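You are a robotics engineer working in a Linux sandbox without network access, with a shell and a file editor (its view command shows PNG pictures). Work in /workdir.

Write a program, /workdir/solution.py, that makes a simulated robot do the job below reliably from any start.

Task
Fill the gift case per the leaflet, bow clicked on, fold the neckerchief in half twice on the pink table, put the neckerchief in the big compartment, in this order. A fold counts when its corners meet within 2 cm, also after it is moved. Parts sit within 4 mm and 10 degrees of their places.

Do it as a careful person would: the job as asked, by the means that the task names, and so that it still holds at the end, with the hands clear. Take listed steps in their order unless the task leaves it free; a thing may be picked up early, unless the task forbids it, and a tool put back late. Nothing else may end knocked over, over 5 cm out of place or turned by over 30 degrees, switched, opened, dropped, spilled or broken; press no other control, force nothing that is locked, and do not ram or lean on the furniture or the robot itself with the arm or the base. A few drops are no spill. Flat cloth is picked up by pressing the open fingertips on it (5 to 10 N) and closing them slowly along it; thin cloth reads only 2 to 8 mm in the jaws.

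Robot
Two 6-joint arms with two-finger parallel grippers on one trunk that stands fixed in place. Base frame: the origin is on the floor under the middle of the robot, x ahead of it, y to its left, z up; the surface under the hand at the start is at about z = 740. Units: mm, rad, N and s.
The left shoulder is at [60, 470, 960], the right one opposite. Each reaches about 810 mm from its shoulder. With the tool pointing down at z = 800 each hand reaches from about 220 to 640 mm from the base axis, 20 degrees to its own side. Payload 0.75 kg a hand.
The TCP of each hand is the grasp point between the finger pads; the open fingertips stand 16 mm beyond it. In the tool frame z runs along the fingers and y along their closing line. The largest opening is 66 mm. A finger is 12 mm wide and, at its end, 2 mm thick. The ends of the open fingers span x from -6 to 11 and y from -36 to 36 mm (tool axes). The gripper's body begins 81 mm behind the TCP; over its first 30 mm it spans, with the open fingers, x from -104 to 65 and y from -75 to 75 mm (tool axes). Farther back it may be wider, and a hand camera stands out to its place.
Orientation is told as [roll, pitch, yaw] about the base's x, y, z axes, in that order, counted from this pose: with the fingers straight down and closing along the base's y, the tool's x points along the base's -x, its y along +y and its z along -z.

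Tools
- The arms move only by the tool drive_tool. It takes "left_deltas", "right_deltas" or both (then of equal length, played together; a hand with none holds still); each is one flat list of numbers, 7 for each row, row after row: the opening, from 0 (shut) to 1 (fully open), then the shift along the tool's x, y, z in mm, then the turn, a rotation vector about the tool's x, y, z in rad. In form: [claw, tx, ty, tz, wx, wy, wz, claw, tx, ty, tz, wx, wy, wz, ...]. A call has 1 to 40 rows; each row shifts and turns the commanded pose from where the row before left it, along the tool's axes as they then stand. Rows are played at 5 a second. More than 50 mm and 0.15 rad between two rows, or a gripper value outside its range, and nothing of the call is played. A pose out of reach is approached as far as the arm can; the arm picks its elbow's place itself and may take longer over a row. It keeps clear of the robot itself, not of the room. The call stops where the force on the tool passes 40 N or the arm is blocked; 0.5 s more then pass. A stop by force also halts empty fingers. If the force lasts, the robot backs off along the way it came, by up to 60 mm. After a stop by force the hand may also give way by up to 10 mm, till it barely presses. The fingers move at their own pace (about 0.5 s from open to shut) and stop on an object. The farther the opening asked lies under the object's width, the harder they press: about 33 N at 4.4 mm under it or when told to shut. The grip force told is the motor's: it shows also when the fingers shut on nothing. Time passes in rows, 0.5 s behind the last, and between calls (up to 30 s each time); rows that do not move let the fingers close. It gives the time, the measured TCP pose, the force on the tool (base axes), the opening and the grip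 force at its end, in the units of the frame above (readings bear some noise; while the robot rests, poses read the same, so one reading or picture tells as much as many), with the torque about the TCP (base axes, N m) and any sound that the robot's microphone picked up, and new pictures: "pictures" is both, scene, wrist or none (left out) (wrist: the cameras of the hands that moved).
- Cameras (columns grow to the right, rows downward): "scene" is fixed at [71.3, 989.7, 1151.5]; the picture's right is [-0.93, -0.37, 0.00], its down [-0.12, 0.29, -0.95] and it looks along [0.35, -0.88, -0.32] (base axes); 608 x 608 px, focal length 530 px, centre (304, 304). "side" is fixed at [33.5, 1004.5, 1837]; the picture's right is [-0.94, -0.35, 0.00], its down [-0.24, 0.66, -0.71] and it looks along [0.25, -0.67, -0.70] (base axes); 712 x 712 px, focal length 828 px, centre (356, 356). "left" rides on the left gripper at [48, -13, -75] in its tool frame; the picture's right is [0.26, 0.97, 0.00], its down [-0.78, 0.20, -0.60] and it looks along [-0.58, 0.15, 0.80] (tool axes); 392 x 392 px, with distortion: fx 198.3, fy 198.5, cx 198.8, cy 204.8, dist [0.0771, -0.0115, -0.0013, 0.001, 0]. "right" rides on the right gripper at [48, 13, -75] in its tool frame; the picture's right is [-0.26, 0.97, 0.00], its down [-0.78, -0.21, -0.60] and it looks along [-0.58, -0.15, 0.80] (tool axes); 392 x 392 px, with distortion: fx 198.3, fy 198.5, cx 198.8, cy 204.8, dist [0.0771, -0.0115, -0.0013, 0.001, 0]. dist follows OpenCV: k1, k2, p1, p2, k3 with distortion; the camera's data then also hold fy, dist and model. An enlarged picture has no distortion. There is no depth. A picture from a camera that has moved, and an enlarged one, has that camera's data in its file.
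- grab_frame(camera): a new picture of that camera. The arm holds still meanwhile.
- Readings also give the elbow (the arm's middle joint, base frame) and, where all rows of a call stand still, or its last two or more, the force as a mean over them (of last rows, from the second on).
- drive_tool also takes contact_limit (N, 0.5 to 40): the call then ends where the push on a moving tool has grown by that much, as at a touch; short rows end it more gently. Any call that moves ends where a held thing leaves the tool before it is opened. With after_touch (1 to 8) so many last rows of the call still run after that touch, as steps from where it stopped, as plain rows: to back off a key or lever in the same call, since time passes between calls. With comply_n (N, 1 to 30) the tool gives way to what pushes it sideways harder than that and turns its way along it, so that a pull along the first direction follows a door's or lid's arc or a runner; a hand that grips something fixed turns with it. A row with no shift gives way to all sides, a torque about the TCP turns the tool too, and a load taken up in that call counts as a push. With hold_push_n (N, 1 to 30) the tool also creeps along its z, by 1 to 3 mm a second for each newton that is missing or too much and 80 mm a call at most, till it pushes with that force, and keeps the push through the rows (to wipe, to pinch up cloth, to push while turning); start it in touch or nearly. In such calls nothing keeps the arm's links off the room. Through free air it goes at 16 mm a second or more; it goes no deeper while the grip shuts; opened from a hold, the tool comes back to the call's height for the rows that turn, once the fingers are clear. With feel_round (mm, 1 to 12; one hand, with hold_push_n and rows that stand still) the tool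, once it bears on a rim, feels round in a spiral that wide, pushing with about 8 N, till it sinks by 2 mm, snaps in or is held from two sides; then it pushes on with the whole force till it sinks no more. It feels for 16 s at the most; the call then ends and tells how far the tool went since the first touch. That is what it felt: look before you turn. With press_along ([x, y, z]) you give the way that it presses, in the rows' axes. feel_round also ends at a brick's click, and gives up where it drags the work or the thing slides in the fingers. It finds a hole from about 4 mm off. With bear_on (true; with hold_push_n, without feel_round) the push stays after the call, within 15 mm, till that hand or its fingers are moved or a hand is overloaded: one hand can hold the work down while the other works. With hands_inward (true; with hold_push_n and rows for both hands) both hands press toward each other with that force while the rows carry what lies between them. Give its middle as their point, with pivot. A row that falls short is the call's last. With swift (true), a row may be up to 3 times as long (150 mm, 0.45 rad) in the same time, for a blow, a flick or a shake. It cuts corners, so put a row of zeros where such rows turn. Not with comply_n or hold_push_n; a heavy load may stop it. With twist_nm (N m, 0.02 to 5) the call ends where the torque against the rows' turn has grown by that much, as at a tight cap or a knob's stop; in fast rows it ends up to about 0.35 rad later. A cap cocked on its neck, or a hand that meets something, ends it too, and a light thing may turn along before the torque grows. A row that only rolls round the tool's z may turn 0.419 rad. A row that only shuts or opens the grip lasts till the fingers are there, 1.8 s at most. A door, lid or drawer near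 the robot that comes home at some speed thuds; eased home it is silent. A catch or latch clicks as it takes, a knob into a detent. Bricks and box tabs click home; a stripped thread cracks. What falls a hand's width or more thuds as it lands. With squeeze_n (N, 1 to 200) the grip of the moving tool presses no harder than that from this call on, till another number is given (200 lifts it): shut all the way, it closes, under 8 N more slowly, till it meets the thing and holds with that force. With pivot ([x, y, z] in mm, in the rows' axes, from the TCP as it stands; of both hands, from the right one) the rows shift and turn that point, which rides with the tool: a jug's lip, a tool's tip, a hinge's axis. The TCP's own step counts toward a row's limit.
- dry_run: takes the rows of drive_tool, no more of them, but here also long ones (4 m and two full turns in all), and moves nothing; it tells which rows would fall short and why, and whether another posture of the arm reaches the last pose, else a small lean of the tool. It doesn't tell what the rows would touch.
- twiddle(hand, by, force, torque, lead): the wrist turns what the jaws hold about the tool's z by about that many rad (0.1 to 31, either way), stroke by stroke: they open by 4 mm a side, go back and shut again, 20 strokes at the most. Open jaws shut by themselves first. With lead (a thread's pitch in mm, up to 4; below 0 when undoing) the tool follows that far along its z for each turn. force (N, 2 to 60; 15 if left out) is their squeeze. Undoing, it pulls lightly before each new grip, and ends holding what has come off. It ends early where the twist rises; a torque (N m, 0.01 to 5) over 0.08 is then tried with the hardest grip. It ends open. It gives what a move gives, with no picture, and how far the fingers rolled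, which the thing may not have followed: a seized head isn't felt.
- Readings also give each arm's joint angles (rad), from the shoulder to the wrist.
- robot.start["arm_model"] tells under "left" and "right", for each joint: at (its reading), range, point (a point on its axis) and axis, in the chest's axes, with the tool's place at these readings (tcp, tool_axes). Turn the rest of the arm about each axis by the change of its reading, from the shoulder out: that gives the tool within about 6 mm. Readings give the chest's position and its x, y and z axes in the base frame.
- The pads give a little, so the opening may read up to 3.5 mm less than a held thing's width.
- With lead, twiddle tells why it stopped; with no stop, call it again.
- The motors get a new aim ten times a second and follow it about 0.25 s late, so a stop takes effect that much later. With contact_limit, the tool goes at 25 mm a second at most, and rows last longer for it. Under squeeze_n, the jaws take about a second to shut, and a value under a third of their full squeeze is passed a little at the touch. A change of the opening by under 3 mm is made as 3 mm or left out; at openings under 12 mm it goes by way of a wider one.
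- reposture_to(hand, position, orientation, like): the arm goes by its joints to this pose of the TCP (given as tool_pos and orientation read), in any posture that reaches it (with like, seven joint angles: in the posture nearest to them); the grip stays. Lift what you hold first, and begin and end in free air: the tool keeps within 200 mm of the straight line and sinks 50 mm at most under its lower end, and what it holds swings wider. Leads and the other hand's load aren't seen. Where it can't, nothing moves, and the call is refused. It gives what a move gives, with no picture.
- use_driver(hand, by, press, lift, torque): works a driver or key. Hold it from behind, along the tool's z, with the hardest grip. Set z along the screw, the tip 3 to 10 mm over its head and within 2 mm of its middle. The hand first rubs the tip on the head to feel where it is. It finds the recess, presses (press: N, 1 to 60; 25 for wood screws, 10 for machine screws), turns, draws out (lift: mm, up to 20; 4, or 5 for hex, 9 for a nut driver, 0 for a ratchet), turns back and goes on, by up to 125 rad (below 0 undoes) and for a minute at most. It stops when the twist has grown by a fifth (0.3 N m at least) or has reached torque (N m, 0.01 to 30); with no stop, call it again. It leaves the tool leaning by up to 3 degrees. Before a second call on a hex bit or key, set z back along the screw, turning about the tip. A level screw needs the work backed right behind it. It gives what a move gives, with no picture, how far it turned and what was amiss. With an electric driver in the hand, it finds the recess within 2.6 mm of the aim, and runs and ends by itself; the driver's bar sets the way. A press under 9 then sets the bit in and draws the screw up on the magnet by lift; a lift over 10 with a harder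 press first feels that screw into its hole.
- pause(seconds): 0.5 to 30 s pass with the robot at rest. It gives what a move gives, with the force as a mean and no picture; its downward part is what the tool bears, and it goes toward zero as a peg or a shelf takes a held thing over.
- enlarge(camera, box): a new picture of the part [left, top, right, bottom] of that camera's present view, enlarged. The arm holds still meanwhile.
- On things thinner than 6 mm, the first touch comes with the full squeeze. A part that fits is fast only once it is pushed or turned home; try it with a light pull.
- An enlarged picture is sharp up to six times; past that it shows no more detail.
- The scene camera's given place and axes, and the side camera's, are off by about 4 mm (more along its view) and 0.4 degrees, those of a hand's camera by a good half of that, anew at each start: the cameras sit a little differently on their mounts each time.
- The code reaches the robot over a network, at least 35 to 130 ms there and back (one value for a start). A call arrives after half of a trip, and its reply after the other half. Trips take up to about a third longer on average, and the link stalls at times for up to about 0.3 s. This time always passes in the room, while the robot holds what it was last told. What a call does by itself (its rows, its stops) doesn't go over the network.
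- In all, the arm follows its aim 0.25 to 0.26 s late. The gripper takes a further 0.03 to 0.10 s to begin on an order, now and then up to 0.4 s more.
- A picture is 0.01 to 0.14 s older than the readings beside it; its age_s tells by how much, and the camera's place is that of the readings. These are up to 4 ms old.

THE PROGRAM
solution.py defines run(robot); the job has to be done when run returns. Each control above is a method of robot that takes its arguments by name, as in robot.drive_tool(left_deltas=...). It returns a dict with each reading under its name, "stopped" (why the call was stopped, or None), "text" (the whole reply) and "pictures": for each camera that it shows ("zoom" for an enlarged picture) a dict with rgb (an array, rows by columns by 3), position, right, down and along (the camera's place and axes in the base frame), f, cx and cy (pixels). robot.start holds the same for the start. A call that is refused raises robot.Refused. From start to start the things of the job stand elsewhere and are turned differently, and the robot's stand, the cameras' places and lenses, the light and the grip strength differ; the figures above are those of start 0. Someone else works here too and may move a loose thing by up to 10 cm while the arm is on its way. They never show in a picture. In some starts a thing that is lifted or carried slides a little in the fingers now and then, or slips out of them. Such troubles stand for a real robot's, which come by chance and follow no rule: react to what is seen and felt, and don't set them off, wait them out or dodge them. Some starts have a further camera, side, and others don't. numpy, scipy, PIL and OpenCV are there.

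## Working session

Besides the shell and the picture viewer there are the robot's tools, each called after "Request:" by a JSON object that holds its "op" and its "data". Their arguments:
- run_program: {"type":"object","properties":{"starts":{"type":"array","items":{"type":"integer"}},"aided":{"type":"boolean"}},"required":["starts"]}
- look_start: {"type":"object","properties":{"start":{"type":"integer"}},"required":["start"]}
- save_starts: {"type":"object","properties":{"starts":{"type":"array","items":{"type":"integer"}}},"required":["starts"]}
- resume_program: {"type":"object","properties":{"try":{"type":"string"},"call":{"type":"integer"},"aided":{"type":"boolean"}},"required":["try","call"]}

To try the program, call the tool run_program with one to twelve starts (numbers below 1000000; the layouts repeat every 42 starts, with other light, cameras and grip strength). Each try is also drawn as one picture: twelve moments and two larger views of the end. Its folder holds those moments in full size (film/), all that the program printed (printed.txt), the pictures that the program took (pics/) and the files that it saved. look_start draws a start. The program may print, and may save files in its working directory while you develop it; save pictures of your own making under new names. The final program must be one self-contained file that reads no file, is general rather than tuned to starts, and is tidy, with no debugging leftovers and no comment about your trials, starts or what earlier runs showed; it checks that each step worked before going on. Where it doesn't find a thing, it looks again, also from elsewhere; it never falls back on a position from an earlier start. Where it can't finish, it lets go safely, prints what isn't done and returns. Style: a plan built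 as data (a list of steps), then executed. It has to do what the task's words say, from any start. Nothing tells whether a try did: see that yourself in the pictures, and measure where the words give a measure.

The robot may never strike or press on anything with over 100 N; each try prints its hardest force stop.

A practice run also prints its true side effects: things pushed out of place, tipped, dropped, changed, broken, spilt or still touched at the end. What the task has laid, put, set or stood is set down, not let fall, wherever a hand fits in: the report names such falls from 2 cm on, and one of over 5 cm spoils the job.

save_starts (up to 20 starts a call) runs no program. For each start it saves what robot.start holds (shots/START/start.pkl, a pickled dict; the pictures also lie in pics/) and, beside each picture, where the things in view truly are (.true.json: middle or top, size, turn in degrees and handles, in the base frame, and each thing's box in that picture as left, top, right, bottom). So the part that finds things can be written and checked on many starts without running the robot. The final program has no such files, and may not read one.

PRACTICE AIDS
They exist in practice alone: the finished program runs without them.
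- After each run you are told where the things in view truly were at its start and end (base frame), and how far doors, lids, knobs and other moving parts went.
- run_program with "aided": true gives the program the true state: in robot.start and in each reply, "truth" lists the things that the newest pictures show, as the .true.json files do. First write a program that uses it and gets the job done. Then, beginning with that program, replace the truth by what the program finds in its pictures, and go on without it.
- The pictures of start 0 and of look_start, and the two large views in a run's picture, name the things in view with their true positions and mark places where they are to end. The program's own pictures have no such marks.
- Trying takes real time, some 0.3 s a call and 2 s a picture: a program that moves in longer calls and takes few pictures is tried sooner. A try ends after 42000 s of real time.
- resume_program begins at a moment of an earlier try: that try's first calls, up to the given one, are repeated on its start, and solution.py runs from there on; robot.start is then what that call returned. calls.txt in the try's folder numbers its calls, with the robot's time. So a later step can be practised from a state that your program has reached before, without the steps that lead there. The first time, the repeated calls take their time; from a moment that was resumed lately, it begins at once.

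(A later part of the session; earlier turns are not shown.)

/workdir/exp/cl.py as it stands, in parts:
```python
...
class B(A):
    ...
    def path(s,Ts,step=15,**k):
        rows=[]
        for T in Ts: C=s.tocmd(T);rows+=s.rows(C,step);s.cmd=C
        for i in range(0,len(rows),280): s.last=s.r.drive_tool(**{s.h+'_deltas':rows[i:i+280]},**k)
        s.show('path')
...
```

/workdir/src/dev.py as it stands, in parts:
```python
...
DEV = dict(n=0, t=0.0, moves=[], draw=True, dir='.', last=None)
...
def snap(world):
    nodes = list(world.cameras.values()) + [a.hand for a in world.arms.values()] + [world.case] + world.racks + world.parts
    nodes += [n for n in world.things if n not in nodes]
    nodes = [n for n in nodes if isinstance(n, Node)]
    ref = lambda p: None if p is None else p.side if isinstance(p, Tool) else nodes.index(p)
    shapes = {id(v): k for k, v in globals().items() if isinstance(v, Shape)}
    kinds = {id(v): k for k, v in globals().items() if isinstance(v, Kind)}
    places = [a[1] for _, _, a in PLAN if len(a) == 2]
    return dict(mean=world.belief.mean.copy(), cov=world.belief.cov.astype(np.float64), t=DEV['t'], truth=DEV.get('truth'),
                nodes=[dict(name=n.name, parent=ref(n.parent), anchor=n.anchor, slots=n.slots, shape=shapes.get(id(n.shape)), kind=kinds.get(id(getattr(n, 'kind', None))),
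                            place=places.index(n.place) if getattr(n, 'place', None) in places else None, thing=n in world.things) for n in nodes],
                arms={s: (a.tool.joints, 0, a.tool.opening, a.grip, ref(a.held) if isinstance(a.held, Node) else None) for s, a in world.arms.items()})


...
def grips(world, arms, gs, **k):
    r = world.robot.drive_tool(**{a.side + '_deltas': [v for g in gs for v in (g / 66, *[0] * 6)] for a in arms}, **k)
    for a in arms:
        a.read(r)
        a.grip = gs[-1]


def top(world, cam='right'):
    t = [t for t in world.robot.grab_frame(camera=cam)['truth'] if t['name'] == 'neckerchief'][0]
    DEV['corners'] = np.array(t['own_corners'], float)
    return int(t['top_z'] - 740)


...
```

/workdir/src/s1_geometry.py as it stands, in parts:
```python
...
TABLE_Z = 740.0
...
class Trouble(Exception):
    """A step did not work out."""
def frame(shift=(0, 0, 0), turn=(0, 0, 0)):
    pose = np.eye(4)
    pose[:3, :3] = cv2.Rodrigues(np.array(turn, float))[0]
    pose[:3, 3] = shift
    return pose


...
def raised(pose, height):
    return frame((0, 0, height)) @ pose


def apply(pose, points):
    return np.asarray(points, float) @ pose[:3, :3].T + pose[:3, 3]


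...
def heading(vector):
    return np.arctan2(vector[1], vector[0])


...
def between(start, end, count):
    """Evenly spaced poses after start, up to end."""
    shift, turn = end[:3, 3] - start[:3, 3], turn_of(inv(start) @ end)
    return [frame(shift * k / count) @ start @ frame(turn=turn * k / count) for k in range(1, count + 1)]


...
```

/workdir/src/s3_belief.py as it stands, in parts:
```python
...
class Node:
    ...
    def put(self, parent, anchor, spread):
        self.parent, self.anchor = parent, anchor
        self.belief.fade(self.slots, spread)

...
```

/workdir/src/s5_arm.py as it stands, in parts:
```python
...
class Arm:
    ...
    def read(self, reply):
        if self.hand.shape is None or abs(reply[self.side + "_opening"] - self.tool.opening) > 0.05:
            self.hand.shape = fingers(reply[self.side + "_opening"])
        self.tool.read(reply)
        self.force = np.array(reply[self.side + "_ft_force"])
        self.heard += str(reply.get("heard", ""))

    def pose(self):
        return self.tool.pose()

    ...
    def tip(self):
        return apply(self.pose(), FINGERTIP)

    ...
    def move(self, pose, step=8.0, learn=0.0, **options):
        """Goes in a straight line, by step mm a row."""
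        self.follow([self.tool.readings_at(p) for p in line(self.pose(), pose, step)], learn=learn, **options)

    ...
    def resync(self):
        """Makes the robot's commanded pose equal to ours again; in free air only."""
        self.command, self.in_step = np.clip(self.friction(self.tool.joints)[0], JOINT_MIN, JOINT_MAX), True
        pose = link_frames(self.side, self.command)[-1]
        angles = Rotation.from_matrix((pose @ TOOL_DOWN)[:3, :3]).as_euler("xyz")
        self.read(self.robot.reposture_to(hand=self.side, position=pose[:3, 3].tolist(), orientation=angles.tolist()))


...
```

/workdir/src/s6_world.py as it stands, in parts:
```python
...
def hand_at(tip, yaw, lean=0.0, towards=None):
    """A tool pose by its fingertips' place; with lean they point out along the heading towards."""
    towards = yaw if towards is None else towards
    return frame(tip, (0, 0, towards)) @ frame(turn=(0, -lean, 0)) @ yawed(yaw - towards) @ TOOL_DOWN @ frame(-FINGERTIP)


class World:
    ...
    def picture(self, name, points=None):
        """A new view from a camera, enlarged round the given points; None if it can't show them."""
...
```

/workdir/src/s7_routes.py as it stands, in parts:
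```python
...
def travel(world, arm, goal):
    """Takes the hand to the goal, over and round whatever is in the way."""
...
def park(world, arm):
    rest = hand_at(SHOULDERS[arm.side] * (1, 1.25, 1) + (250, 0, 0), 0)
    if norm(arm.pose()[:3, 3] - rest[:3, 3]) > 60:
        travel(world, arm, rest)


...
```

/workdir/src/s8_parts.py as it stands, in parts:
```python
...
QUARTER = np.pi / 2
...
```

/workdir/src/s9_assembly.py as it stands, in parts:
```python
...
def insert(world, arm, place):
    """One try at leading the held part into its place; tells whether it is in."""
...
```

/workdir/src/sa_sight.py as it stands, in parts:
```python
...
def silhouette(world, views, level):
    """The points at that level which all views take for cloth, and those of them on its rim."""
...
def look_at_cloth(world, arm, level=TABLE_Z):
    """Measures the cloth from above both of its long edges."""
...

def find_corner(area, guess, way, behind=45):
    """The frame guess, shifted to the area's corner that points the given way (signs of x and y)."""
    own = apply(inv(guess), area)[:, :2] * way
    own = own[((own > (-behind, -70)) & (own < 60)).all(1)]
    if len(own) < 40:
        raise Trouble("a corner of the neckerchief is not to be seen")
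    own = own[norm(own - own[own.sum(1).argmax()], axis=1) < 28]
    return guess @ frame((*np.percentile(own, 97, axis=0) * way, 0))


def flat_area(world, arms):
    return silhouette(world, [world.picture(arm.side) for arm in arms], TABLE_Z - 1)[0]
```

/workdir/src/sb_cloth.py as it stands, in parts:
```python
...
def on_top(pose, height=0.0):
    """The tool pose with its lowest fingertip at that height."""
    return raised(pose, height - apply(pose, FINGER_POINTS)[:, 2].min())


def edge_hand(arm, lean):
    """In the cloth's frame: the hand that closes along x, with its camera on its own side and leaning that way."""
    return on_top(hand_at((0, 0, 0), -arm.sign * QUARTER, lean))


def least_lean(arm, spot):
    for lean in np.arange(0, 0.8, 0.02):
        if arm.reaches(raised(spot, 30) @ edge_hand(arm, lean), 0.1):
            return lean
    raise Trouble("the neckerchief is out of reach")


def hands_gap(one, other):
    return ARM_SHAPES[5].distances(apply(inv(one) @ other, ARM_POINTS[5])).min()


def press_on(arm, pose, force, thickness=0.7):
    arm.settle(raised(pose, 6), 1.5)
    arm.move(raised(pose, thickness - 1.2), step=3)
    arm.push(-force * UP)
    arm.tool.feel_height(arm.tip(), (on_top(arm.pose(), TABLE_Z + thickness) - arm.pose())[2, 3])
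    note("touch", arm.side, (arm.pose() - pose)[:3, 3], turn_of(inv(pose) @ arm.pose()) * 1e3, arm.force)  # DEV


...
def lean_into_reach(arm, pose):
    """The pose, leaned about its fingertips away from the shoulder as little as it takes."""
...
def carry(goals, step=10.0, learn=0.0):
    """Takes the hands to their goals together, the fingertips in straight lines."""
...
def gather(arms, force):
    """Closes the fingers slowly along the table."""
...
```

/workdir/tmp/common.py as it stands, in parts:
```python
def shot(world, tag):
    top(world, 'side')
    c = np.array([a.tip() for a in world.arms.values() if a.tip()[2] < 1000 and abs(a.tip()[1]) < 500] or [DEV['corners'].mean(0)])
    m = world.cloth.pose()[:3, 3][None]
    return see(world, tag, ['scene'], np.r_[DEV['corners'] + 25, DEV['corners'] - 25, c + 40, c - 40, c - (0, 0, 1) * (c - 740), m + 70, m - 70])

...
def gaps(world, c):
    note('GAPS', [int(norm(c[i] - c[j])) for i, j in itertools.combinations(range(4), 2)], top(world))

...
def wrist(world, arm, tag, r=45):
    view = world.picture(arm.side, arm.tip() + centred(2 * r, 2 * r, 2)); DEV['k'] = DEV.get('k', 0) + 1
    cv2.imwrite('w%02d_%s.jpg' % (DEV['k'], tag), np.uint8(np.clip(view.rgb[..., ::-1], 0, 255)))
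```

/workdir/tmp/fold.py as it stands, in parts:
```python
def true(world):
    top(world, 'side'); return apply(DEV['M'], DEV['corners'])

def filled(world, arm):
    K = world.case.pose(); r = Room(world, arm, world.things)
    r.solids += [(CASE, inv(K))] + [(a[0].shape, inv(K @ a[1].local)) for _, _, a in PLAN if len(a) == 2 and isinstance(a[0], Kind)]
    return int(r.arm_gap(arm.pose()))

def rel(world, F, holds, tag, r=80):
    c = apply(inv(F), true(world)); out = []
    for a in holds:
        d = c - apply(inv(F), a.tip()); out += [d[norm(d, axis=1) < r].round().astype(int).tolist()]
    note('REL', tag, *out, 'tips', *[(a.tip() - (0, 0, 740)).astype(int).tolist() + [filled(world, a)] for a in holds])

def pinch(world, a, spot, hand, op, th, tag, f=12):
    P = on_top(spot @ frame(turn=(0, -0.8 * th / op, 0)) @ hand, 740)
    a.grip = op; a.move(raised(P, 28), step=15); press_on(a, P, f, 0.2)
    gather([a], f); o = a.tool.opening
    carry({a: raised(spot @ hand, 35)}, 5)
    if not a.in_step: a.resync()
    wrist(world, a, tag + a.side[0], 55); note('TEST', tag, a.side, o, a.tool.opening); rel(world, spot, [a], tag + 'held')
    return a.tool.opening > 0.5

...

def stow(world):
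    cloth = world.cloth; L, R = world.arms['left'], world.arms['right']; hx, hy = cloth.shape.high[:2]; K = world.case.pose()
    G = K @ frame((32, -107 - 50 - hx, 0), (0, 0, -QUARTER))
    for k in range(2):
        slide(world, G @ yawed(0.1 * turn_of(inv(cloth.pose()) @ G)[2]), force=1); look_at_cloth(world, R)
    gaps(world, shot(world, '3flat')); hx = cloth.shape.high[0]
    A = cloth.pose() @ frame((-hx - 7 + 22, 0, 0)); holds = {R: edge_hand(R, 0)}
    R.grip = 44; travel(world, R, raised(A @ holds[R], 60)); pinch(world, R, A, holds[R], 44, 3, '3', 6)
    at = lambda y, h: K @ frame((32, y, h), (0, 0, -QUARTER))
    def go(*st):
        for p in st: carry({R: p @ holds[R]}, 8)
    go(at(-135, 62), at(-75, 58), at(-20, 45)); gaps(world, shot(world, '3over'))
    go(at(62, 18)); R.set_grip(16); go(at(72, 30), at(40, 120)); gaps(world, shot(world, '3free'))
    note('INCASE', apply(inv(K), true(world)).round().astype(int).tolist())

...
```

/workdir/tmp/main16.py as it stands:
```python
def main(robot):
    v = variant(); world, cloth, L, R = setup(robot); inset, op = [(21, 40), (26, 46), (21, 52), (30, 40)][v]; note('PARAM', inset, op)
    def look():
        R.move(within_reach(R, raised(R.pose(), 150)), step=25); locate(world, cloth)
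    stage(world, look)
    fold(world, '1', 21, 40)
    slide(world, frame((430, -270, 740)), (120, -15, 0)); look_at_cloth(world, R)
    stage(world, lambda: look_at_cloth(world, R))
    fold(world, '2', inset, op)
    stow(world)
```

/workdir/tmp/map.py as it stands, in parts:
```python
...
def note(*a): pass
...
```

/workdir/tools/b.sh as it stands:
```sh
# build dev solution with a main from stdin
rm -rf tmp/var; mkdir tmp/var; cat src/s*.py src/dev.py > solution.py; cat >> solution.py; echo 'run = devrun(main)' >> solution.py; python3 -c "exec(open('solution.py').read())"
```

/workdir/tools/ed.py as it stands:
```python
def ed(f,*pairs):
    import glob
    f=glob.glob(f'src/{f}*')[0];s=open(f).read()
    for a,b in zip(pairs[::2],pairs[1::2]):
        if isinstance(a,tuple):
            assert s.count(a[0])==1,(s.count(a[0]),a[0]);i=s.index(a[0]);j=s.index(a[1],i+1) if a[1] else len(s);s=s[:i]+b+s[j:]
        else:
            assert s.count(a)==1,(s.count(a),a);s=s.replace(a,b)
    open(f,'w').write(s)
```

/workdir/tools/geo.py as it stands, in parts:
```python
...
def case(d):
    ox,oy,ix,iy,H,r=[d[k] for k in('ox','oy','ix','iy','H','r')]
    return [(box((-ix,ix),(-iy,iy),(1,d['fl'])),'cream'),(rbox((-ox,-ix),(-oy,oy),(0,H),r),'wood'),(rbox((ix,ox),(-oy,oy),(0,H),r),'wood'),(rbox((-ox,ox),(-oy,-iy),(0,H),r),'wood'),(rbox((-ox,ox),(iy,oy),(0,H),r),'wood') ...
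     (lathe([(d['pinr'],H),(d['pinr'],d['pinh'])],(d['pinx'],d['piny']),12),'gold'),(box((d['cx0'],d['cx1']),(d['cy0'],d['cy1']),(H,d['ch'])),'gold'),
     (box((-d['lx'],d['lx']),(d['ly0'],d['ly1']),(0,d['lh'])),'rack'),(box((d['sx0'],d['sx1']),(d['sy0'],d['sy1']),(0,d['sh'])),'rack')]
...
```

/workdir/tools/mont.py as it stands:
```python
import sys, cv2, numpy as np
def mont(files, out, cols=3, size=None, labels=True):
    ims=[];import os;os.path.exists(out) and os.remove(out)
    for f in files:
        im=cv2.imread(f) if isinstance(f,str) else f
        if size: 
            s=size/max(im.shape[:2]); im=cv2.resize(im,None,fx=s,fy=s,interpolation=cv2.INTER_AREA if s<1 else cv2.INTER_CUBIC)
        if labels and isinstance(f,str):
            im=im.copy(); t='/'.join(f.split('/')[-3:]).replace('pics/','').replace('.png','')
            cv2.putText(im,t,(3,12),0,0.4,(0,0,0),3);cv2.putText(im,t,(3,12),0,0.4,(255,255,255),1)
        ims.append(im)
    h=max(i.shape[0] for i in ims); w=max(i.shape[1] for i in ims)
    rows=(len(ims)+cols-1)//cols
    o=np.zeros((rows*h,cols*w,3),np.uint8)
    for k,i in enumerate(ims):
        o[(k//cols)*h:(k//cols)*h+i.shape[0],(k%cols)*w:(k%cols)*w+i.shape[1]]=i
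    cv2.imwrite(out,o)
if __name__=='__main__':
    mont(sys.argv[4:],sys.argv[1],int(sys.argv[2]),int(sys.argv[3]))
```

View /workdir/tmp/m.png

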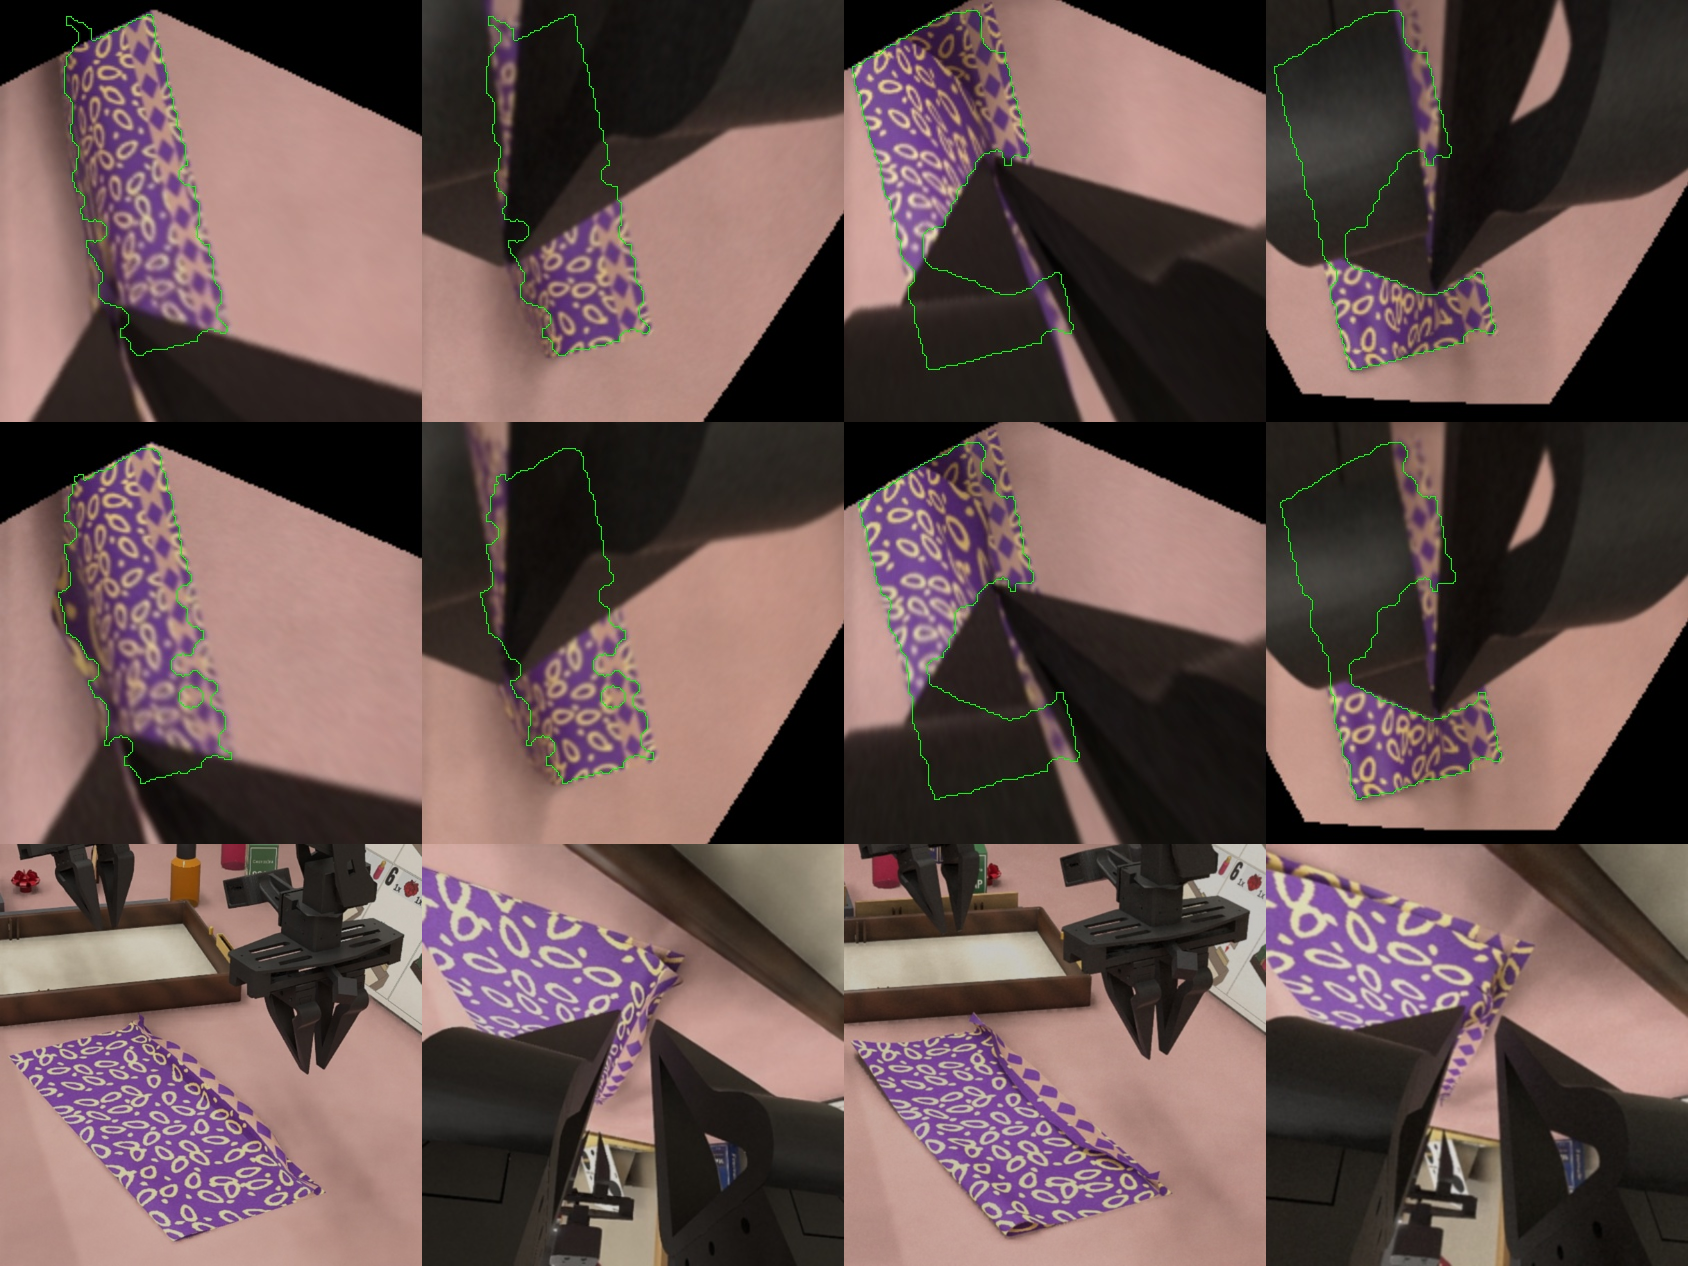

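```bash
cd /workdir && cat tmp/main14.py; for d in runs/041_start1 runs/041_start3; do ls $d/*.jpg | tr '\n' ' '; grep TEST $d/out.txt | sed 's/np.float64//g' | cut -c1-260; done; python3 tools/mont.py tmp/m.png 4 450 $(ls runs/041_start3/*.jpg | head -5) $(ls runs/041_start1/*.jpg | head -3)
```

```text
def main(robot):
    v = variant(); world, cloth, M, L, R = quick(robot); B = cloth.pose()
    def state(): t = top(world, 'side'); c = apply(inv(B) @ M, DEV['corners']); return t, int(c[2, 0] - c[1, 0])
    if v == 1:
        for x, f, step in ((0, 2, 3), (-150, 8, 25)):
            top(world, 'side'); c = apply(inv(B) @ M, DEV['corners']); y = c[1, 1] + (c[2, 1] - c[1, 1]) * (x + 170) / 340
            P = frame(turn=(1.0, 0, 0)) @ hand_at((0, 0, 0), 0); pts = apply(P, finger_points(66)); low = pts[pts[:, 2].argmin()]
            P = B @ frame((x, y - 10 - low[1], -low[2])) @ P
            travel(world, R, raised(P, 40)); R.settle(raised(P, 6), 2); R.move(raised(P, -0.5), step=3); R.push(-f * UP)
            for k in (1, 2):
                R.push(-f * UP, line(frame((0, 25 * k - 25, 0)) @ P, frame((0, 25 * k, 0)) @ P, step)); wrist(world, R, 'scoop')
                note('TEST scoop', x, f, state(), apply(inv(B) @ M, DEV['corners']).round().tolist(), R.force)
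            R.move(raised(R.pose(), 60))
        return
    for f, lean, rows in ((6, 0, 2), (16, 0, 2), (26, 0, 2), (16, 0.5, 2), (6, 0, 0), (16, 0, 0)):
        P = B @ crease_hand(R, 150, lean); out = [state()]
        try:
            R.grip = 66; R.move(raised(P, 25), step=20); R.resync(); press_on(R, P, 4); R.push(-f * UP); F = R.force[2]
            for op in ((58, 50, 42, 34, 26) if rows else (44,)):
                grips(world, [R], [op + 4, op][1 - bool(rows):], squeeze_n=200); out.append((op, *state()))
                if out[-1][1] > out[0][0] + 2: break
            for o in np.arange(op + 4, 69, 4): grips(world, [R], [min(o, 66)])
            out.append(('re', R.force[2], *state())); R.move(raised(R.pose(), 15))
        except Trouble: out.append('stop')
        note('TEST', f, lean, rows, F, out, state())
runs/041_start1/w01_scoop.jpg runs/041_start1/w02_scoop.jpg runs/041_start1/w03_scoop.jpg 56 TEST scoop 0 2 (0, 339) [[-170.0, 170.0, 0.0], [-169.0, -170.0, 0.0], [170.0, -170.0, 0.0], [170.0, 170.0, 0.0]] [ 0.7 -7.6  2.9]
59 TEST scoop 0 2 (0, 332) [[-171.0, 178.0, 0.0], [-167.0, -162.0, 0.0], [166.0, -162.0, 0.0], [170.0, 178.0, 0.0]] [ 1.9 -6.3  0.2]
71 TEST scoop -150 8 (0, 335) [[-170.0, 179.0, 0.0], [-169.0, -161.0, 0.0], [167.0, -162.0, 0.0], [170.0, 178.0, 0.0]] [ -6.2 -19.3  18.9]
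79 TEST 6 0 2 14.00 [(0, 340), (58, 0, 337), (50, 0, 337), (42, 0, 336), (34, 0, 335), (26, 0, 328), ('re', (13.7), 0, 331)] (0, 332)
108 TEST 16 0 2 13.60 [(0, 332), (58, 0, 320), (50, 1, 311), (42, 0, 300), (34, 0, 291), (26, 0, 280), ('re', (17.3), 14, 291)] (15, 291)
128 TEST 26 0 2 18.00 [(15, 291), (58, 11, 286), (50, 17, 276), (42, 18, 266), ('re', (30.7), 12, 282)] (13, 282)
146 TEST 16 0.50 2 15.70 [(13, 282), (58, 15, 275), (50, 21, 264), ('re', (17.9), 13, 279)] (12, 280)
166 TEST 6 0 0 10.40 [(12, 280), (44, 23, 257), ('re', (11.7), 16, 275)] (16, 276)
183 TEST 16 0 0 10.30 [(16, 276), (44, 28, 252), ('re', (14.4), 14, 277)] (15, 277)ls: cannot access 'runs/041_start3/*.jpg': No such file or directory
ls: cannot access 'runs/041_start3/*.jpg': No such file or directory
```

```bash
cd /workdir && ls runs/039_*/*.jpg | wc -l; ls runs/039_start1/*.jpg | tr '\n' ' '; cat tmp/main12.py | head -30; grep TEST runs/039_start1/out.txt | cut -c1-150; head -30 tools/csim.py
```

```text
0
def flatview(view, F, xs, ys, px=0.25, z=1.1):
    g = np.stack(np.meshgrid(np.arange(*xs, px), np.arange(*ys, px), [z]), -1)[:, :, 0]
    return np.uint8(np.clip(sample(view.rgb, view.project(apply(F, g)))[..., ::-1], 0, 255))

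def main(robot):
    v = variant(); world, cloth, M, L, R = quick(robot)
    cloth.anchor = cloth.anchor @ yawed(min(spins(4), key=lambda a: abs(turn_of(cloth.pose() @ yawed(a))[2])))
    slide(world, cloth, frame((410, -290, 740))); R.move(raised(R.pose(), 120), step=25)
    for n, (x, op, f) in enumerate([[(0, 66, 7), (85, 66, 7), (-76, 66, 7)], [(0, 54, 7), (0, 66, 3), (0, 36, 7)]][v]):
        B = locate(world, cloth)
        P = B @ frame((x, 0, 0)) @ crease_hand(R, 170 - 14, 0); E = B @ frame((x, -170, 0))
        def look(tag):
            view = world.picture('right', apply(E, block((-55, 55), (-5, 55), (0,))))
            cv2.imwrite('f%d_%s.png' % (n, tag), flatview(view, E, (-60, 60), (-10, 70)))
            t = top(world); note('TEST', n, tag, t, R.tool.opening, R.force.round(), apply(inv(E), R.tip()), apply(inv(B) @ M, DEV['corners'])[:, :2].ravel().round())
        R.grip = op; R.move(raised(P, 25), step=20); press_on(R, P, f); look('0')
        for k in (1, 2, 3):
            grips(world, [R], [op - 7 * k + 3.5, op - 7 * k], squeeze_n=200); look(str(k))
        R.move(raised(P, 8)); look('4'); R.move(raised(P, 120), step=25)
48 TEST 0 0 0 66.00 [ 0. -0. 14.] [ 0.5 14.3  1.3] [-171.  170. -169. -170.  171. -169.  169.  171.]
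48 TEST 0 1 0 58.00 [ 0. -0. 14.] [ 0.4 14.5  1.3] [-171.  169. -164. -172.  167. -171.  169.  170.]
48 TEST 0 2 0 51.50 [-1. -1. 14.] [ 0.4 14.6  1.3] [-171.  166. -161. -175.  163. -173.  169.  167.]
48 TEST 0 3 0 44.70 [ 0. -1. 14.] [ 0.5 14.7  1.3] [-171.  162. -156. -178.  159. -175.  169.  165.]
53 TEST 0 4 0 43.90 [ 3.  2. -3.] [-1.  14.8  5.9] [-171.  164. -160. -176.  160. -175.  169.  165.]
62 TEST 1 0 0 66.00 [-4. -0. 11.] [ 2.3 14.7  1.4] [-171.  159. -149. -180.  170. -169.  169.  171.]
62 TEST 1 1 0 58.00 [-4.  0. 12.] [ 2.2 14.7  1.4] [-171.  156. -144. -182.  167. -170.  170.  170.]
62 TEST 1 2 0 51.20 [-3. -0. 11.] [ 2.3 14.7  1.4] [-170.  154. -140. -185.  163. -171.  170.  168.]
62 TEST 1 3 0 44.20 [-3. -0. 13.] [ 2.3 14.7  1.4] [-169.  151. -136. -187.  159. -173.  171.  167.]
68 TEST 1 4 0 43.70 [ 4.  0. -3.] [ 3.5 14.6  7.3] [-169.  153. -140. -186.  159. -174.  171.  166.]
79 TEST 2 0 0 65.50 [ 1.  2. 16.] [-0.8 13.   0.8] [-169.  153. -140. -186.  159. -174.  171.  166.]
79 TEST 2 1 0 59.30 [-0.  1. 16.] [-0.8 13.   0.8] [-170.  152. -137. -186.  156. -176.  170.  164.]
79 TEST 2 2 0 51.70 [-1. -0. 15.] [-0.8 13.   0.8] [-172.  149. -133. -186.  152. -179.  168.  161.]
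79 TEST 2 3 0 45.00 [-0.  1. 13.] [-0.9 12.8  0.9] [-175.  145. -130. -186.  148. -181.  165.  159.]
84 TEST 2 4 0 44.20 [ 0. -1. -3.] [-2.4 13.5  6.6] [-175.  147. -134. -185.  148. -181.  165.  159.]
import numpy as np, mujoco, cv2, time
class Sim:
    def __init__(s,n=13,mu=0.4,mc=0.4,young=0,th=0.001,damp=0.0,mass=0.015,dt=0.002,sr=0.004,extra='',c=(0,0),yaw=0):
        s.n=n;sp=0.34/(n-1);s.dt=dt
        el=f'<elasticity young="{young}" poisson="0" thickness="{th}" elastic2d="bend" damping="{damp}"/>' if young else ''
        xml=f'''<mujoco><option timestep="{dt}" solver="CG" iterations="60" tolerance="1e-7" integrator="implicitfast" jacobian="sparse"/><size memory="100M"/>
<worldbody><geom type="plane" size="1 1 .1" friction="{mu}" priority="1" solref="0.004 1"/>{extra}
<flexcomp name="c" type="grid" dim="2" count="{n} {n} 1" spacing="{sp} {sp} {sp}" radius="0.001" mass="{mass}" pos="{c[0]/1e3} {c[1]/1e3} 0.001" euler="0 0 {yaw}">
<edge equality="true" solref="{sr} 1" solimp="0.95 0.99 0.001"/><contact selfcollide="auto" friction="{mc}" condim="3" solref="0.004 1" internal="false"/>{el}</flexcomp></worldbody>
<equality>'''+''.join(f'<connect body1="c_0" anchor="0 0 0" active="false" solref="0.004 1" solimp="0.99 0.999 0.001"/>' for i in range(24))+'</equality></mujoco>'
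        s.m=mujoco.MjModel.from_xml_string(xml);s.m.dof_damping[:]=mass/n/n*8;s.d=mujoco.MjData(s.m);mujoco.mj_forward(s.m,s.d)
        s.eq=list(np.where(s.m.eq_type==mujoco.mjtEq.mjEQ_CONNECT)[0]);s.held={};s.at={};s.ims=[]
    def X(s): return s.d.flexvert_xpos.reshape(s.n,s.n,3)*1e3
    def corners(s): X=s.X();return np.array([X[0,-1],X[0,0],X[-1,0],X[-1,-1]])
    def grab(s,h,nodes,gather=0):
        X=s.X();p=np.mean([X[i,j] for i,j in nodes],0);s.at[h]=p;s.held[h]=[]
        for i,j in nodes:
            e=s.eq.pop();s.m.eq_obj1id[e]=s.m.flex_vertbodyid[(i%s.n)*s.n+j%s.n];s.m.eq_data[e,:3]=0;s.m.eq_data[e,3:6]=X[i,j]/1e3;s.d.eq_active[e]=1;s.held[h].append([e,X[i,j]-p])
        if gather:
            for k in range(20):
                for a in s.held[h]: a[1]=a[1]*(1-gather)**0.05
                s.move({},0.03)
        return p
    def drop(s,h):
        for e,o in s.held.pop(h): s.d.eq_active[e]=0;s.eq.append(e)
        s.at.pop(h)
    def move(s,tg,T=None,v=200):
        p0=dict(s.at);T=T or max(np.linalg.norm(tg[h]-p0[h]) for h in tg)/v;N=max(1,int(T/s.dt))
        for k in range(N):
            for h in tg: s.at[h]=p0[h]+(np.array(tg[h])-p0[h])*(k+1)/Nls: cannot access 'runs/039_*/*.jpg': No such file or directory
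ls: cannot access 'runs/039_start1/*.jpg': No such file or directory
```

```bash
cd /workdir && python3 - <<'E'
import sys; sys.path.insert(0, 'tools')
from ed import ed
ed('sa', ('def flat_area', ''), '', '''def find_corner(area, guess, way, behind=45):
    """The frame guess, shifted to the area's corner that points the given way (signs of x and y)."""
    own = apply(inv(guess), area)[:, :2] * way
''', '''def find_corner(world, arm, guess, way, behind=45):
    """The frame guess, shifted to the cloth's corner that points the given way (signs of x and y)."""
    own = apply(inv(guess), silhouette(world, [world.picture(arm.side)], TABLE_Z - 1)[0])[:, :2] * way
''', "np.percentile(own, 97, axis=0) * way", "(np.percentile(own, 98, axis=0) + 1) * way")
ed('sb', '''    """In the cloth's frame: the hand that closes along x, with its camera on its own side and leaning that way."""
    return on_top(hand_at((0, 0, 0), -arm.sign * QUARTER, lean))
''', '''    """In the cloth's frame: the hand that closes along x, with its camera on the left, leaning to its own side."""
    return on_top(hand_at((0, 0, 0), -QUARTER, arm.sign * lean))
''')
s = open('tmp/fold.py').read()
a = s.index("def pinch"); b = s.index("def stow")
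s = s[:a] + '''def pinch(world, spots, hands, op, th, tag, f=12):
    for a in spots:
        P = on_top(spots[a] @ frame(turn=(0, -0.8 * th / op, 0)) @ hands[a], 740)
        a.grip = op; a.move(raised(P, 28), step=15); press_on(a, P, f, 0.2)
    gather(list(spots), f); o = [a.tool.opening for a in spots]
    carry({a: raised(spots[a] @ hands[a], 16) for a in spots}, 5)
    for a in spots:
        if not a.in_step: a.resync()
    note('TEST', tag, [a.side[0] for a in spots], o, [a.tool.opening for a in spots]); rel(world, spots[a], spots, tag + 'held')
    return [a for a in spots if a.tool.opening < 0.5]

def fold(world, tag, inset, op):
    cloth = world.cloth; L, R = world.arms['left'], world.arms['right']; S = [L, R]; n = int(tag)
    hx, hy = cloth.shape.high[:2]; B = cloth.pose()
    if tag == '1':
        top(world, 'side'); c = DEV['corners']
        DEV['M'] = B @ inv(frame((*c.mean(0)[:2], 740), (0, 0, heading(c[2] - c[1] + c[3] - c[0]))))
    else: note('FLAT', 2 * cloth.shape.high[:2], apply(inv(B), true(world)).round().astype(int).tolist(), np.degrees(heading(B[:, 0])))
    C = {a: B @ frame((-hx, a.sign * hy, 0)) for a in S}; ins = {L: inset if n == 1 else 18, R: inset}
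    spot = lambda a: C[a] @ frame((op / 2 - 7, -a.sign * ins[a], 0))
    def leaned():
        right = edge_hand(R, least_lean(R, spot(R)))
        return {R: right, L: next(edge_hand(L, l) for l in np.arange(least_lean(L, spot(L)), 1, 0.02) if min(hands_gap(raised(spot(L), h) @ edge_hand(L, l), spot(R) @ right) for h in (0, 25)) > 14)}
    todo = [R, L]
    for k in range(4):
        hands = leaned()
        for a in todo:
            a.grip = op; travel(world, a, lean_into_reach(a, spot(a) @ frame((0, -30 * (a is R), 50)) @ hands[a]))
            C0 = C[a]; C[a] = find_corner(world, a, C0, (-1, a.sign))
            d = apply(inv(C[a]), true(world)); note('CORNER', a.side, (inv(C0) @ C[a])[:2, 3], d[norm(d, axis=1) < 60].round().astype(int).tolist())
        hands = leaned(); todo = pinch(world, {a: spot(a) for a in todo}, hands, op, n, tag)
        if not todo: break
    else: raise Trouble('no hold')
    A = between(spot(L), spot(R), 2)[0]; half = norm((spot(L) - spot(R))[:3, 3]) / 2
    holds = {a: frame((0, a.sign * (half + 1), 0)) @ hands[a] for a in S}
    go = lambda x, y, z, **k: carry({a: A @ frame((x, y, z)) @ holds[a] for a in S}, **k)
    aside = np.clip(apply(inv(spot(L)), world.case.pose()[:3, 3] + (20, -166, 0))[1], -40, 40)
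    go(0, 0, 50); wrist(world, R, tag + 'r', 70); wrist(world, L, tag + 'l', 70)
    go(0, aside, 120); go(0, aside, 210); shot(world, tag + 'up'); A = A @ frame((155, aside, 0))
    for k, (x, z) in enumerate([(-60, 100), (-24, 54)]):
        cs = {a: find_corner(world, a, A @ frame((0, a.sign * (half + inset), 0)), (1, a.sign), 60 - 35 * k) for a in S}
        T = true(world); note('SEEN', *[(inv(A) @ C)[:2, 3] for C in cs.values()], *[d[norm(d, axis=1) < 60].round().astype(int).tolist() for C in cs.values() for d in [apply(inv(C), T)]])
        t = heading((cs[L] - cs[R])[:, 3]) - QUARTER
        A = frame((cs[L] + cs[R])[:3, 3] / 2, (0, 0, t)) if n == 1 and k else frame(cs[R][:3, 3], (0, 0, t)) @ frame((0, half + inset - 4, 0))
        if k == 0: go(-110, 0, 150)
        go(x, 0, z, step=8, learn=0.7)
    x = -11
    go(x - 2, 0, 24, step=6, learn=0.7); shot(world, tag + 'over')
    go(x, 0, 3 + 3 * n); rel(world, B, holds, tag + 'land'); grips(world, holds, [16, 16]); go(x + 6, 0, 8 + 3 * n, step=5)
    carry({a: a.pose() @ frame((0, 0, -45)) for a in S}, 6)
    for a in S: wrist(world, a, tag + 'free' + a.side[0], 70)
    carry({a: a.pose() @ frame((0, 0, -60)) for a in S}, 15)
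    gaps(world, shot(world, tag + 'free')); F = A @ frame((0, -half - inset, 0)); note('END', apply(inv(F), true(world)).round().astype(int).tolist())
    cloth.put(None, A @ frame((-80, 0, 0), (0, 0, QUARTER * (tag == '1'))), np.zeros(6))
    park(world, L); look_at_cloth(world, R)

''' + s[b:]
s = s.replace("pinch(world, R, A, holds[R], 44, 3, '3', 6)", "pinch(world, {R: A}, holds, 44, 3, '3', 6)").replace("holds = {R: edge_hand(R, 0)}", "holds = {R: on_top(hand_at((0, 0, 0), QUARTER))}")
s = s.replace("d = c - apply(inv(F), a.tip()); out", "d = c - apply(inv(F), a.tip()); out").replace("*[(a.tip() - (0, 0, 740)).astype(int).tolist() + [filled(world, a)] for a in holds]", "*[filled(world, a) for a in holds]")
open('tmp/fold.py', 'w').write(s)
s = open('tmp/main16.py').read()
s = s.replace("inset, op = [(21, 40), (26, 46), (21, 52), (30, 40)][v]; note('PARAM', inset, op)", "i1, o1, inset, op = P = [(21, 40, 21, 44), (10, 40, 21, 44), (10, 50, 17, 44), (21, 32, 17, 44)][v]; note('PARAM', P)").replace("'1', 21, 40", "'1', i1, o1")
open('tmp/main16.py', 'w').write(s)
E
cat tmp/common.py tmp/fold.py tmp/main16.py | sh tools/b.sh
```

```text
(no output)
```

Request:
{"op": "run_program", "data": {"starts": [1,3,7,15], "aided": true}}

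```text
start 1: the program ran to its end; ended at 399 s after 238 calls; force stops 0; side effects: none; picture: runs/046_start1/film.png
truly, at the start (base frame, mm): long divider middle [415.0, 202.0, 765.0], turned 0.0 degrees; short divider middle [285.0, 333.0, 765.0], turned -90.0 degrees; short divider middle [285.0, 297.0, 765.0], turned -90.0 degrees; short divider middle [285.0, 261.0, 765.0], turned -90.0 degrees; greeting card middle [285.0, 369.0, 767.0], turned 0.0 degrees; soap box middle [642.0, 387.0, 779.0], turned -51.0 degrees; rose water bottle middle [327.0, 462.0, 785.0], turned -22.0 degrees; amber oil bottle middle [364.0, 338.0, 785.0], turned 147.0 degrees; incense box middle [543.0, 365.0, 779.0], turned -153.0 degrees; red bow middle [650.0, 154.0, 752.0], turned 178.0 degrees; neckerchief middle [415.0, -256.0, 740.0], its own corners [[257.0, -75.0, 740.0], [234.0, -414.0, 740.0], [573.0, -437.0, 740.0], [596.0, -98.0, 740.0]], 100% lying open; pink table top [580.0, -70.0, 740.0], turned -90.0 degrees; big compartment top [447.0, 45.0, 746.0], turned -90.0 degrees; gift case middle [415.0, 45.0, 765.0], turned -90.0 degrees
truly, at the end (base frame, mm): long divider middle [415.0, 202.0, 765.0], turned 0.0 degrees; short divider middle [285.0, 333.0, 765.0], turned -90.0 degrees; short divider middle [285.0, 297.0, 765.0], turned -90.0 degrees; short divider middle [285.0, 261.0, 765.0], turned -90.0 degrees; greeting card middle [285.0, 369.0, 767.0], turned 0.0 degrees; soap box middle [642.0, 387.0, 779.0], turned -51.0 degrees; rose water bottle middle [327.0, 462.0, 785.0], turned -22.0 degrees; amber oil bottle middle [364.0, 338.0, 785.0], turned 147.0 degrees; incense box middle [543.0, 365.0, 779.0], turned -153.0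 degrees; red bow middle [650.0, 154.0, 752.0], turned 178.0 degrees; neckerchief middle [435.0, 86.0, 752.0], its own corners [[367.0, 42.0, 746.0], [375.0, 23.0, 756.0], [381.0, 14.0, 758.0], [371.0, 42.0, 746.0]], 20% lying open; pink table top [580.0, -70.0, 740.0], turned -90.0 degrees; big compartment top [425.0, 68.0, 746.0], turned -90.0 degrees; gift case middle [394.0, 68.0, 765.0], turned -90.0 degrees; gift case leaflet middle [800.0, -11.0, 873.0], turned -89.0 degrees

start 3: the program ran to its end; ended at 438 s after 254 calls; force stops 0; side effects: none; picture: runs/046_start3/film.png
truly, at the start (base frame, mm): long divider middle [468.0, 384.0, 759.0], turned -105.0 degrees; short divider middle [285.0, 333.0, 765.0], turned -90.0 degrees; short divider middle [285.0, 297.0, 765.0], turned -90.0 degrees; short divider middle [285.0, 261.0, 765.0], turned -90.0 degrees; greeting card middle [285.0, 369.0, 767.0], turned 0.0 degrees; soap box middle [658.0, 245.0, 779.0], turned 167.0 degrees; rose water bottle middle [659.0, 353.0, 785.0], turned -116.0 degrees; amber oil bottle middle [554.0, 239.0, 785.0], turned -101.0 degrees; incense box middle [275.0, 497.0, 779.0], turned 113.0 degrees; red bow middle [359.0, 325.0, 752.0], turned -66.0 degrees; neckerchief middle [482.0, -276.0, 740.0], its own corners [[321.0, -97.0, 740.0], [303.0, -437.0, 740.0], [643.0, -455.0, 740.0], [661.0, -115.0, 740.0]], 100% lying open; pink table top [580.0, -70.0, 740.0], turned -90.0 degrees; big compartment top [447.0, 45.0, 746.0], turned -90.0 degrees; gift case middle [415.0, 45.0, 765.0], turned -90.0 degrees
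truly, at the end (base frame, mm): long divider middle [468.0, 384.0, 759.0], turned -105.0 degrees; short divider middle [285.0, 333.0, 765.0], turned -90.0 degrees; short divider middle [285.0, 297.0, 765.0], turned -90.0 degrees; short divider middle [285.0, 261.0, 765.0], turned -90.0 degrees; greeting card middle [285.0, 369.0, 767.0], turned 0.0 degrees; soap box middle [658.0, 245.0, 779.0], turned 167.0 degrees; rose water bottle middle [659.0, 353.0, 785.0], turned -116.0 degrees; amber oil bottle middle [554.0, 239.0, 785.0], turned -101.0 degrees; incense box middle [275.0, 497.0, 779.0], turned 113.0 degrees; red bow middle [359.0, 325.0, 752.0], turned -66.0 degrees; neckerchief middle [426.0, 84.0, 751.0], its own corners [[367.0, 29.0, 746.0], [372.0, -5.0, 754.0], [362.0, 28.0, 763.0], [367.0, 34.0, 746.0]], 21% lying open; pink table top [580.0, -70.0, 740.0], turned -90.0 degrees; big compartment top [428.0, 65.0, 746.0], turned -90.0 degrees; gift case middle [397.0, 65.0, 765.0], turned -90.0 degrees; gift case leaflet middle [781.0, -74.0, 873.0], turned -79.0 degrees

start 7: the program ran to its end; ended at 406 s after 238 calls; force stops 0; side effects: none; picture: runs/046_start7/film.png
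truly, at the start (base frame, mm): long divider middle [415.0, 202.0, 765.0], turned 0.0 degrees; short divider middle [285.0, 333.0, 765.0], turned -90.0 degrees; short divider middle [285.0, 297.0, 765.0], turned -90.0 degrees; short divider middle [285.0, 261.0, 765.0], turned -90.0 degrees; greeting card middle [285.0, 369.0, 767.0], turned 0.0 degrees; soap box middle [471.0, 279.0, 779.0], turned 174.0 degrees; rose water bottle middle [379.0, 380.0, 785.0], turned -135.0 degrees; amber oil bottle middle [669.0, 220.0, 785.0], turned -114.0 degrees; incense box middle [470.0, 474.0, 779.0], turned -65.0 degrees; red bow middle [510.0, 358.0, 752.0], turned -21.0 degrees; neckerchief middle [431.0, -298.0, 740.0], its own corners [[276.0, -114.0, 740.0], [247.0, -453.0, 740.0], [586.0, -482.0, 740.0], [615.0, -143.0, 740.0]], 100% lying open; pink table top [580.0, -70.0, 740.0], turned -90.0 degrees; big compartment top [447.0, 45.0, 746.0], turned -90.0 degrees; gift case middle [415.0, 45.0, 765.0], turned -90.0 degrees
truly, at the end (base frame, mm): long divider middle [415.0, 202.0, 765.0], turned 0.0 degrees; short divider middle [285.0, 333.0, 765.0], turned -90.0 degrees; short divider middle [285.0, 297.0, 765.0], turned -90.0 degrees; short divider middle [285.0, 261.0, 765.0], turned -90.0 degrees; greeting card middle [285.0, 369.0, 767.0], turned 0.0 degrees; soap box middle [471.0, 279.0, 779.0], turned 174.0 degrees; rose water bottle middle [379.0, 380.0, 785.0], turned -135.0 degrees; amber oil bottle middle [669.0, 220.0, 785.0], turned -114.0 degrees; incense box middle [470.0, 474.0, 779.0], turned -65.0 degrees; red bow middle [510.0, 358.0, 752.0], turned -21.0 degrees; neckerchief middle [418.0, 66.0, 751.0], its own corners [[353.0, -3.0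, 749.0], [363.0, -8.0, 758.0], [333.0, 35.0, 753.0], [358.0, 0.0, 746.0]], 22% lying open; pink table top [580.0, -70.0, 740.0], turned -90.0 degrees; big compartment top [427.0, 66.0, 746.0], turned -90.0 degrees; gift case middle [396.0, 66.0, 765.0], turned -90.0 degrees; gift case leaflet middle [771.0, -46.0, 873.0], turned -81.0 degrees

start 15: the program ran to its end; ended at 434 s after 246 calls; force stops 0; side effects: none; picture: runs/046_start15/film.png
truly, at the start (base frame, mm): long divider middle [415.0, 202.0, 765.0], turned 0.0 degrees; short divider middle [285.0, 333.0, 765.0], turned -90.0 degrees; short divider middle [285.0, 297.0, 765.0], turned -90.0 degrees; short divider middle [285.0, 261.0, 765.0], turned -90.0 degrees; greeting card middle [285.0, 369.0, 767.0], turned 0.0 degrees; soap box middle [363.0, 285.0, 779.0], turned -167.0 degrees; rose water bottle middle [553.0, 192.0, 785.0], turned -76.0 degrees; amber oil bottle middle [384.0, 429.0, 785.0], turned -11.0 degrees; incense box middle [482.0, 398.0, 779.0], turned 25.0 degrees; red bow middle [695.0, 371.0, 752.0], turned -23.0 degrees; neckerchief middle [421.0, -315.0, 740.0], its own corners [[247.0, -149.0, 740.0], [255.0, -489.0, 740.0], [595.0, -481.0, 740.0], [587.0, -141.0, 740.0]], 100% lying open; pink table top [580.0, -70.0, 740.0], turned -90.0 degrees; big compartment top [447.0, 45.0, 746.0], turned -90.0 degrees; gift case middle [415.0, 45.0, 765.0], turned -90.0 degrees
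truly, at the end (base frame, mm): long divider middle [415.0, 202.0, 765.0], turned 0.0 degrees; short divider middle [285.0, 333.0, 765.0], turned -90.0 degrees; short divider middle [285.0, 297.0, 765.0], turned -90.0 degrees; short divider middle [285.0, 261.0, 765.0], turned -90.0 degrees; greeting card middle [285.0, 369.0, 767.0], turned 0.0 degrees; soap box middle [363.0, 285.0, 779.0], turned -167.0 degrees; rose water bottle middle [553.0, 192.0, 785.0], turned -76.0 degrees; amber oil bottle middle [384.0, 429.0, 785.0], turned -11.0 degrees; incense box middle [482.0, 398.0, 779.0], turned 25.0 degrees; red bow middle [695.0, 371.0, 752.0], turned -23.0 degrees; neckerchief middle [423.0, 91.0, 751.0], its own corners [[381.0, 39.0, 748.0], [364.0, 22.0, 761.0], [361.0, 32.0, 759.0], [361.0, 36.0, 746.0]], 19% lying open; pink table top [580.0, -70.0, 740.0], turned -90.0 degrees; big compartment top [427.0, 66.0, 746.0], turned -90.0 degrees; gift case middle [395.0, 66.0, 765.0], turned -90.0 degrees; gift case leaflet middle [812.0, -68.0, 873.0], turned -87.0 degrees
```

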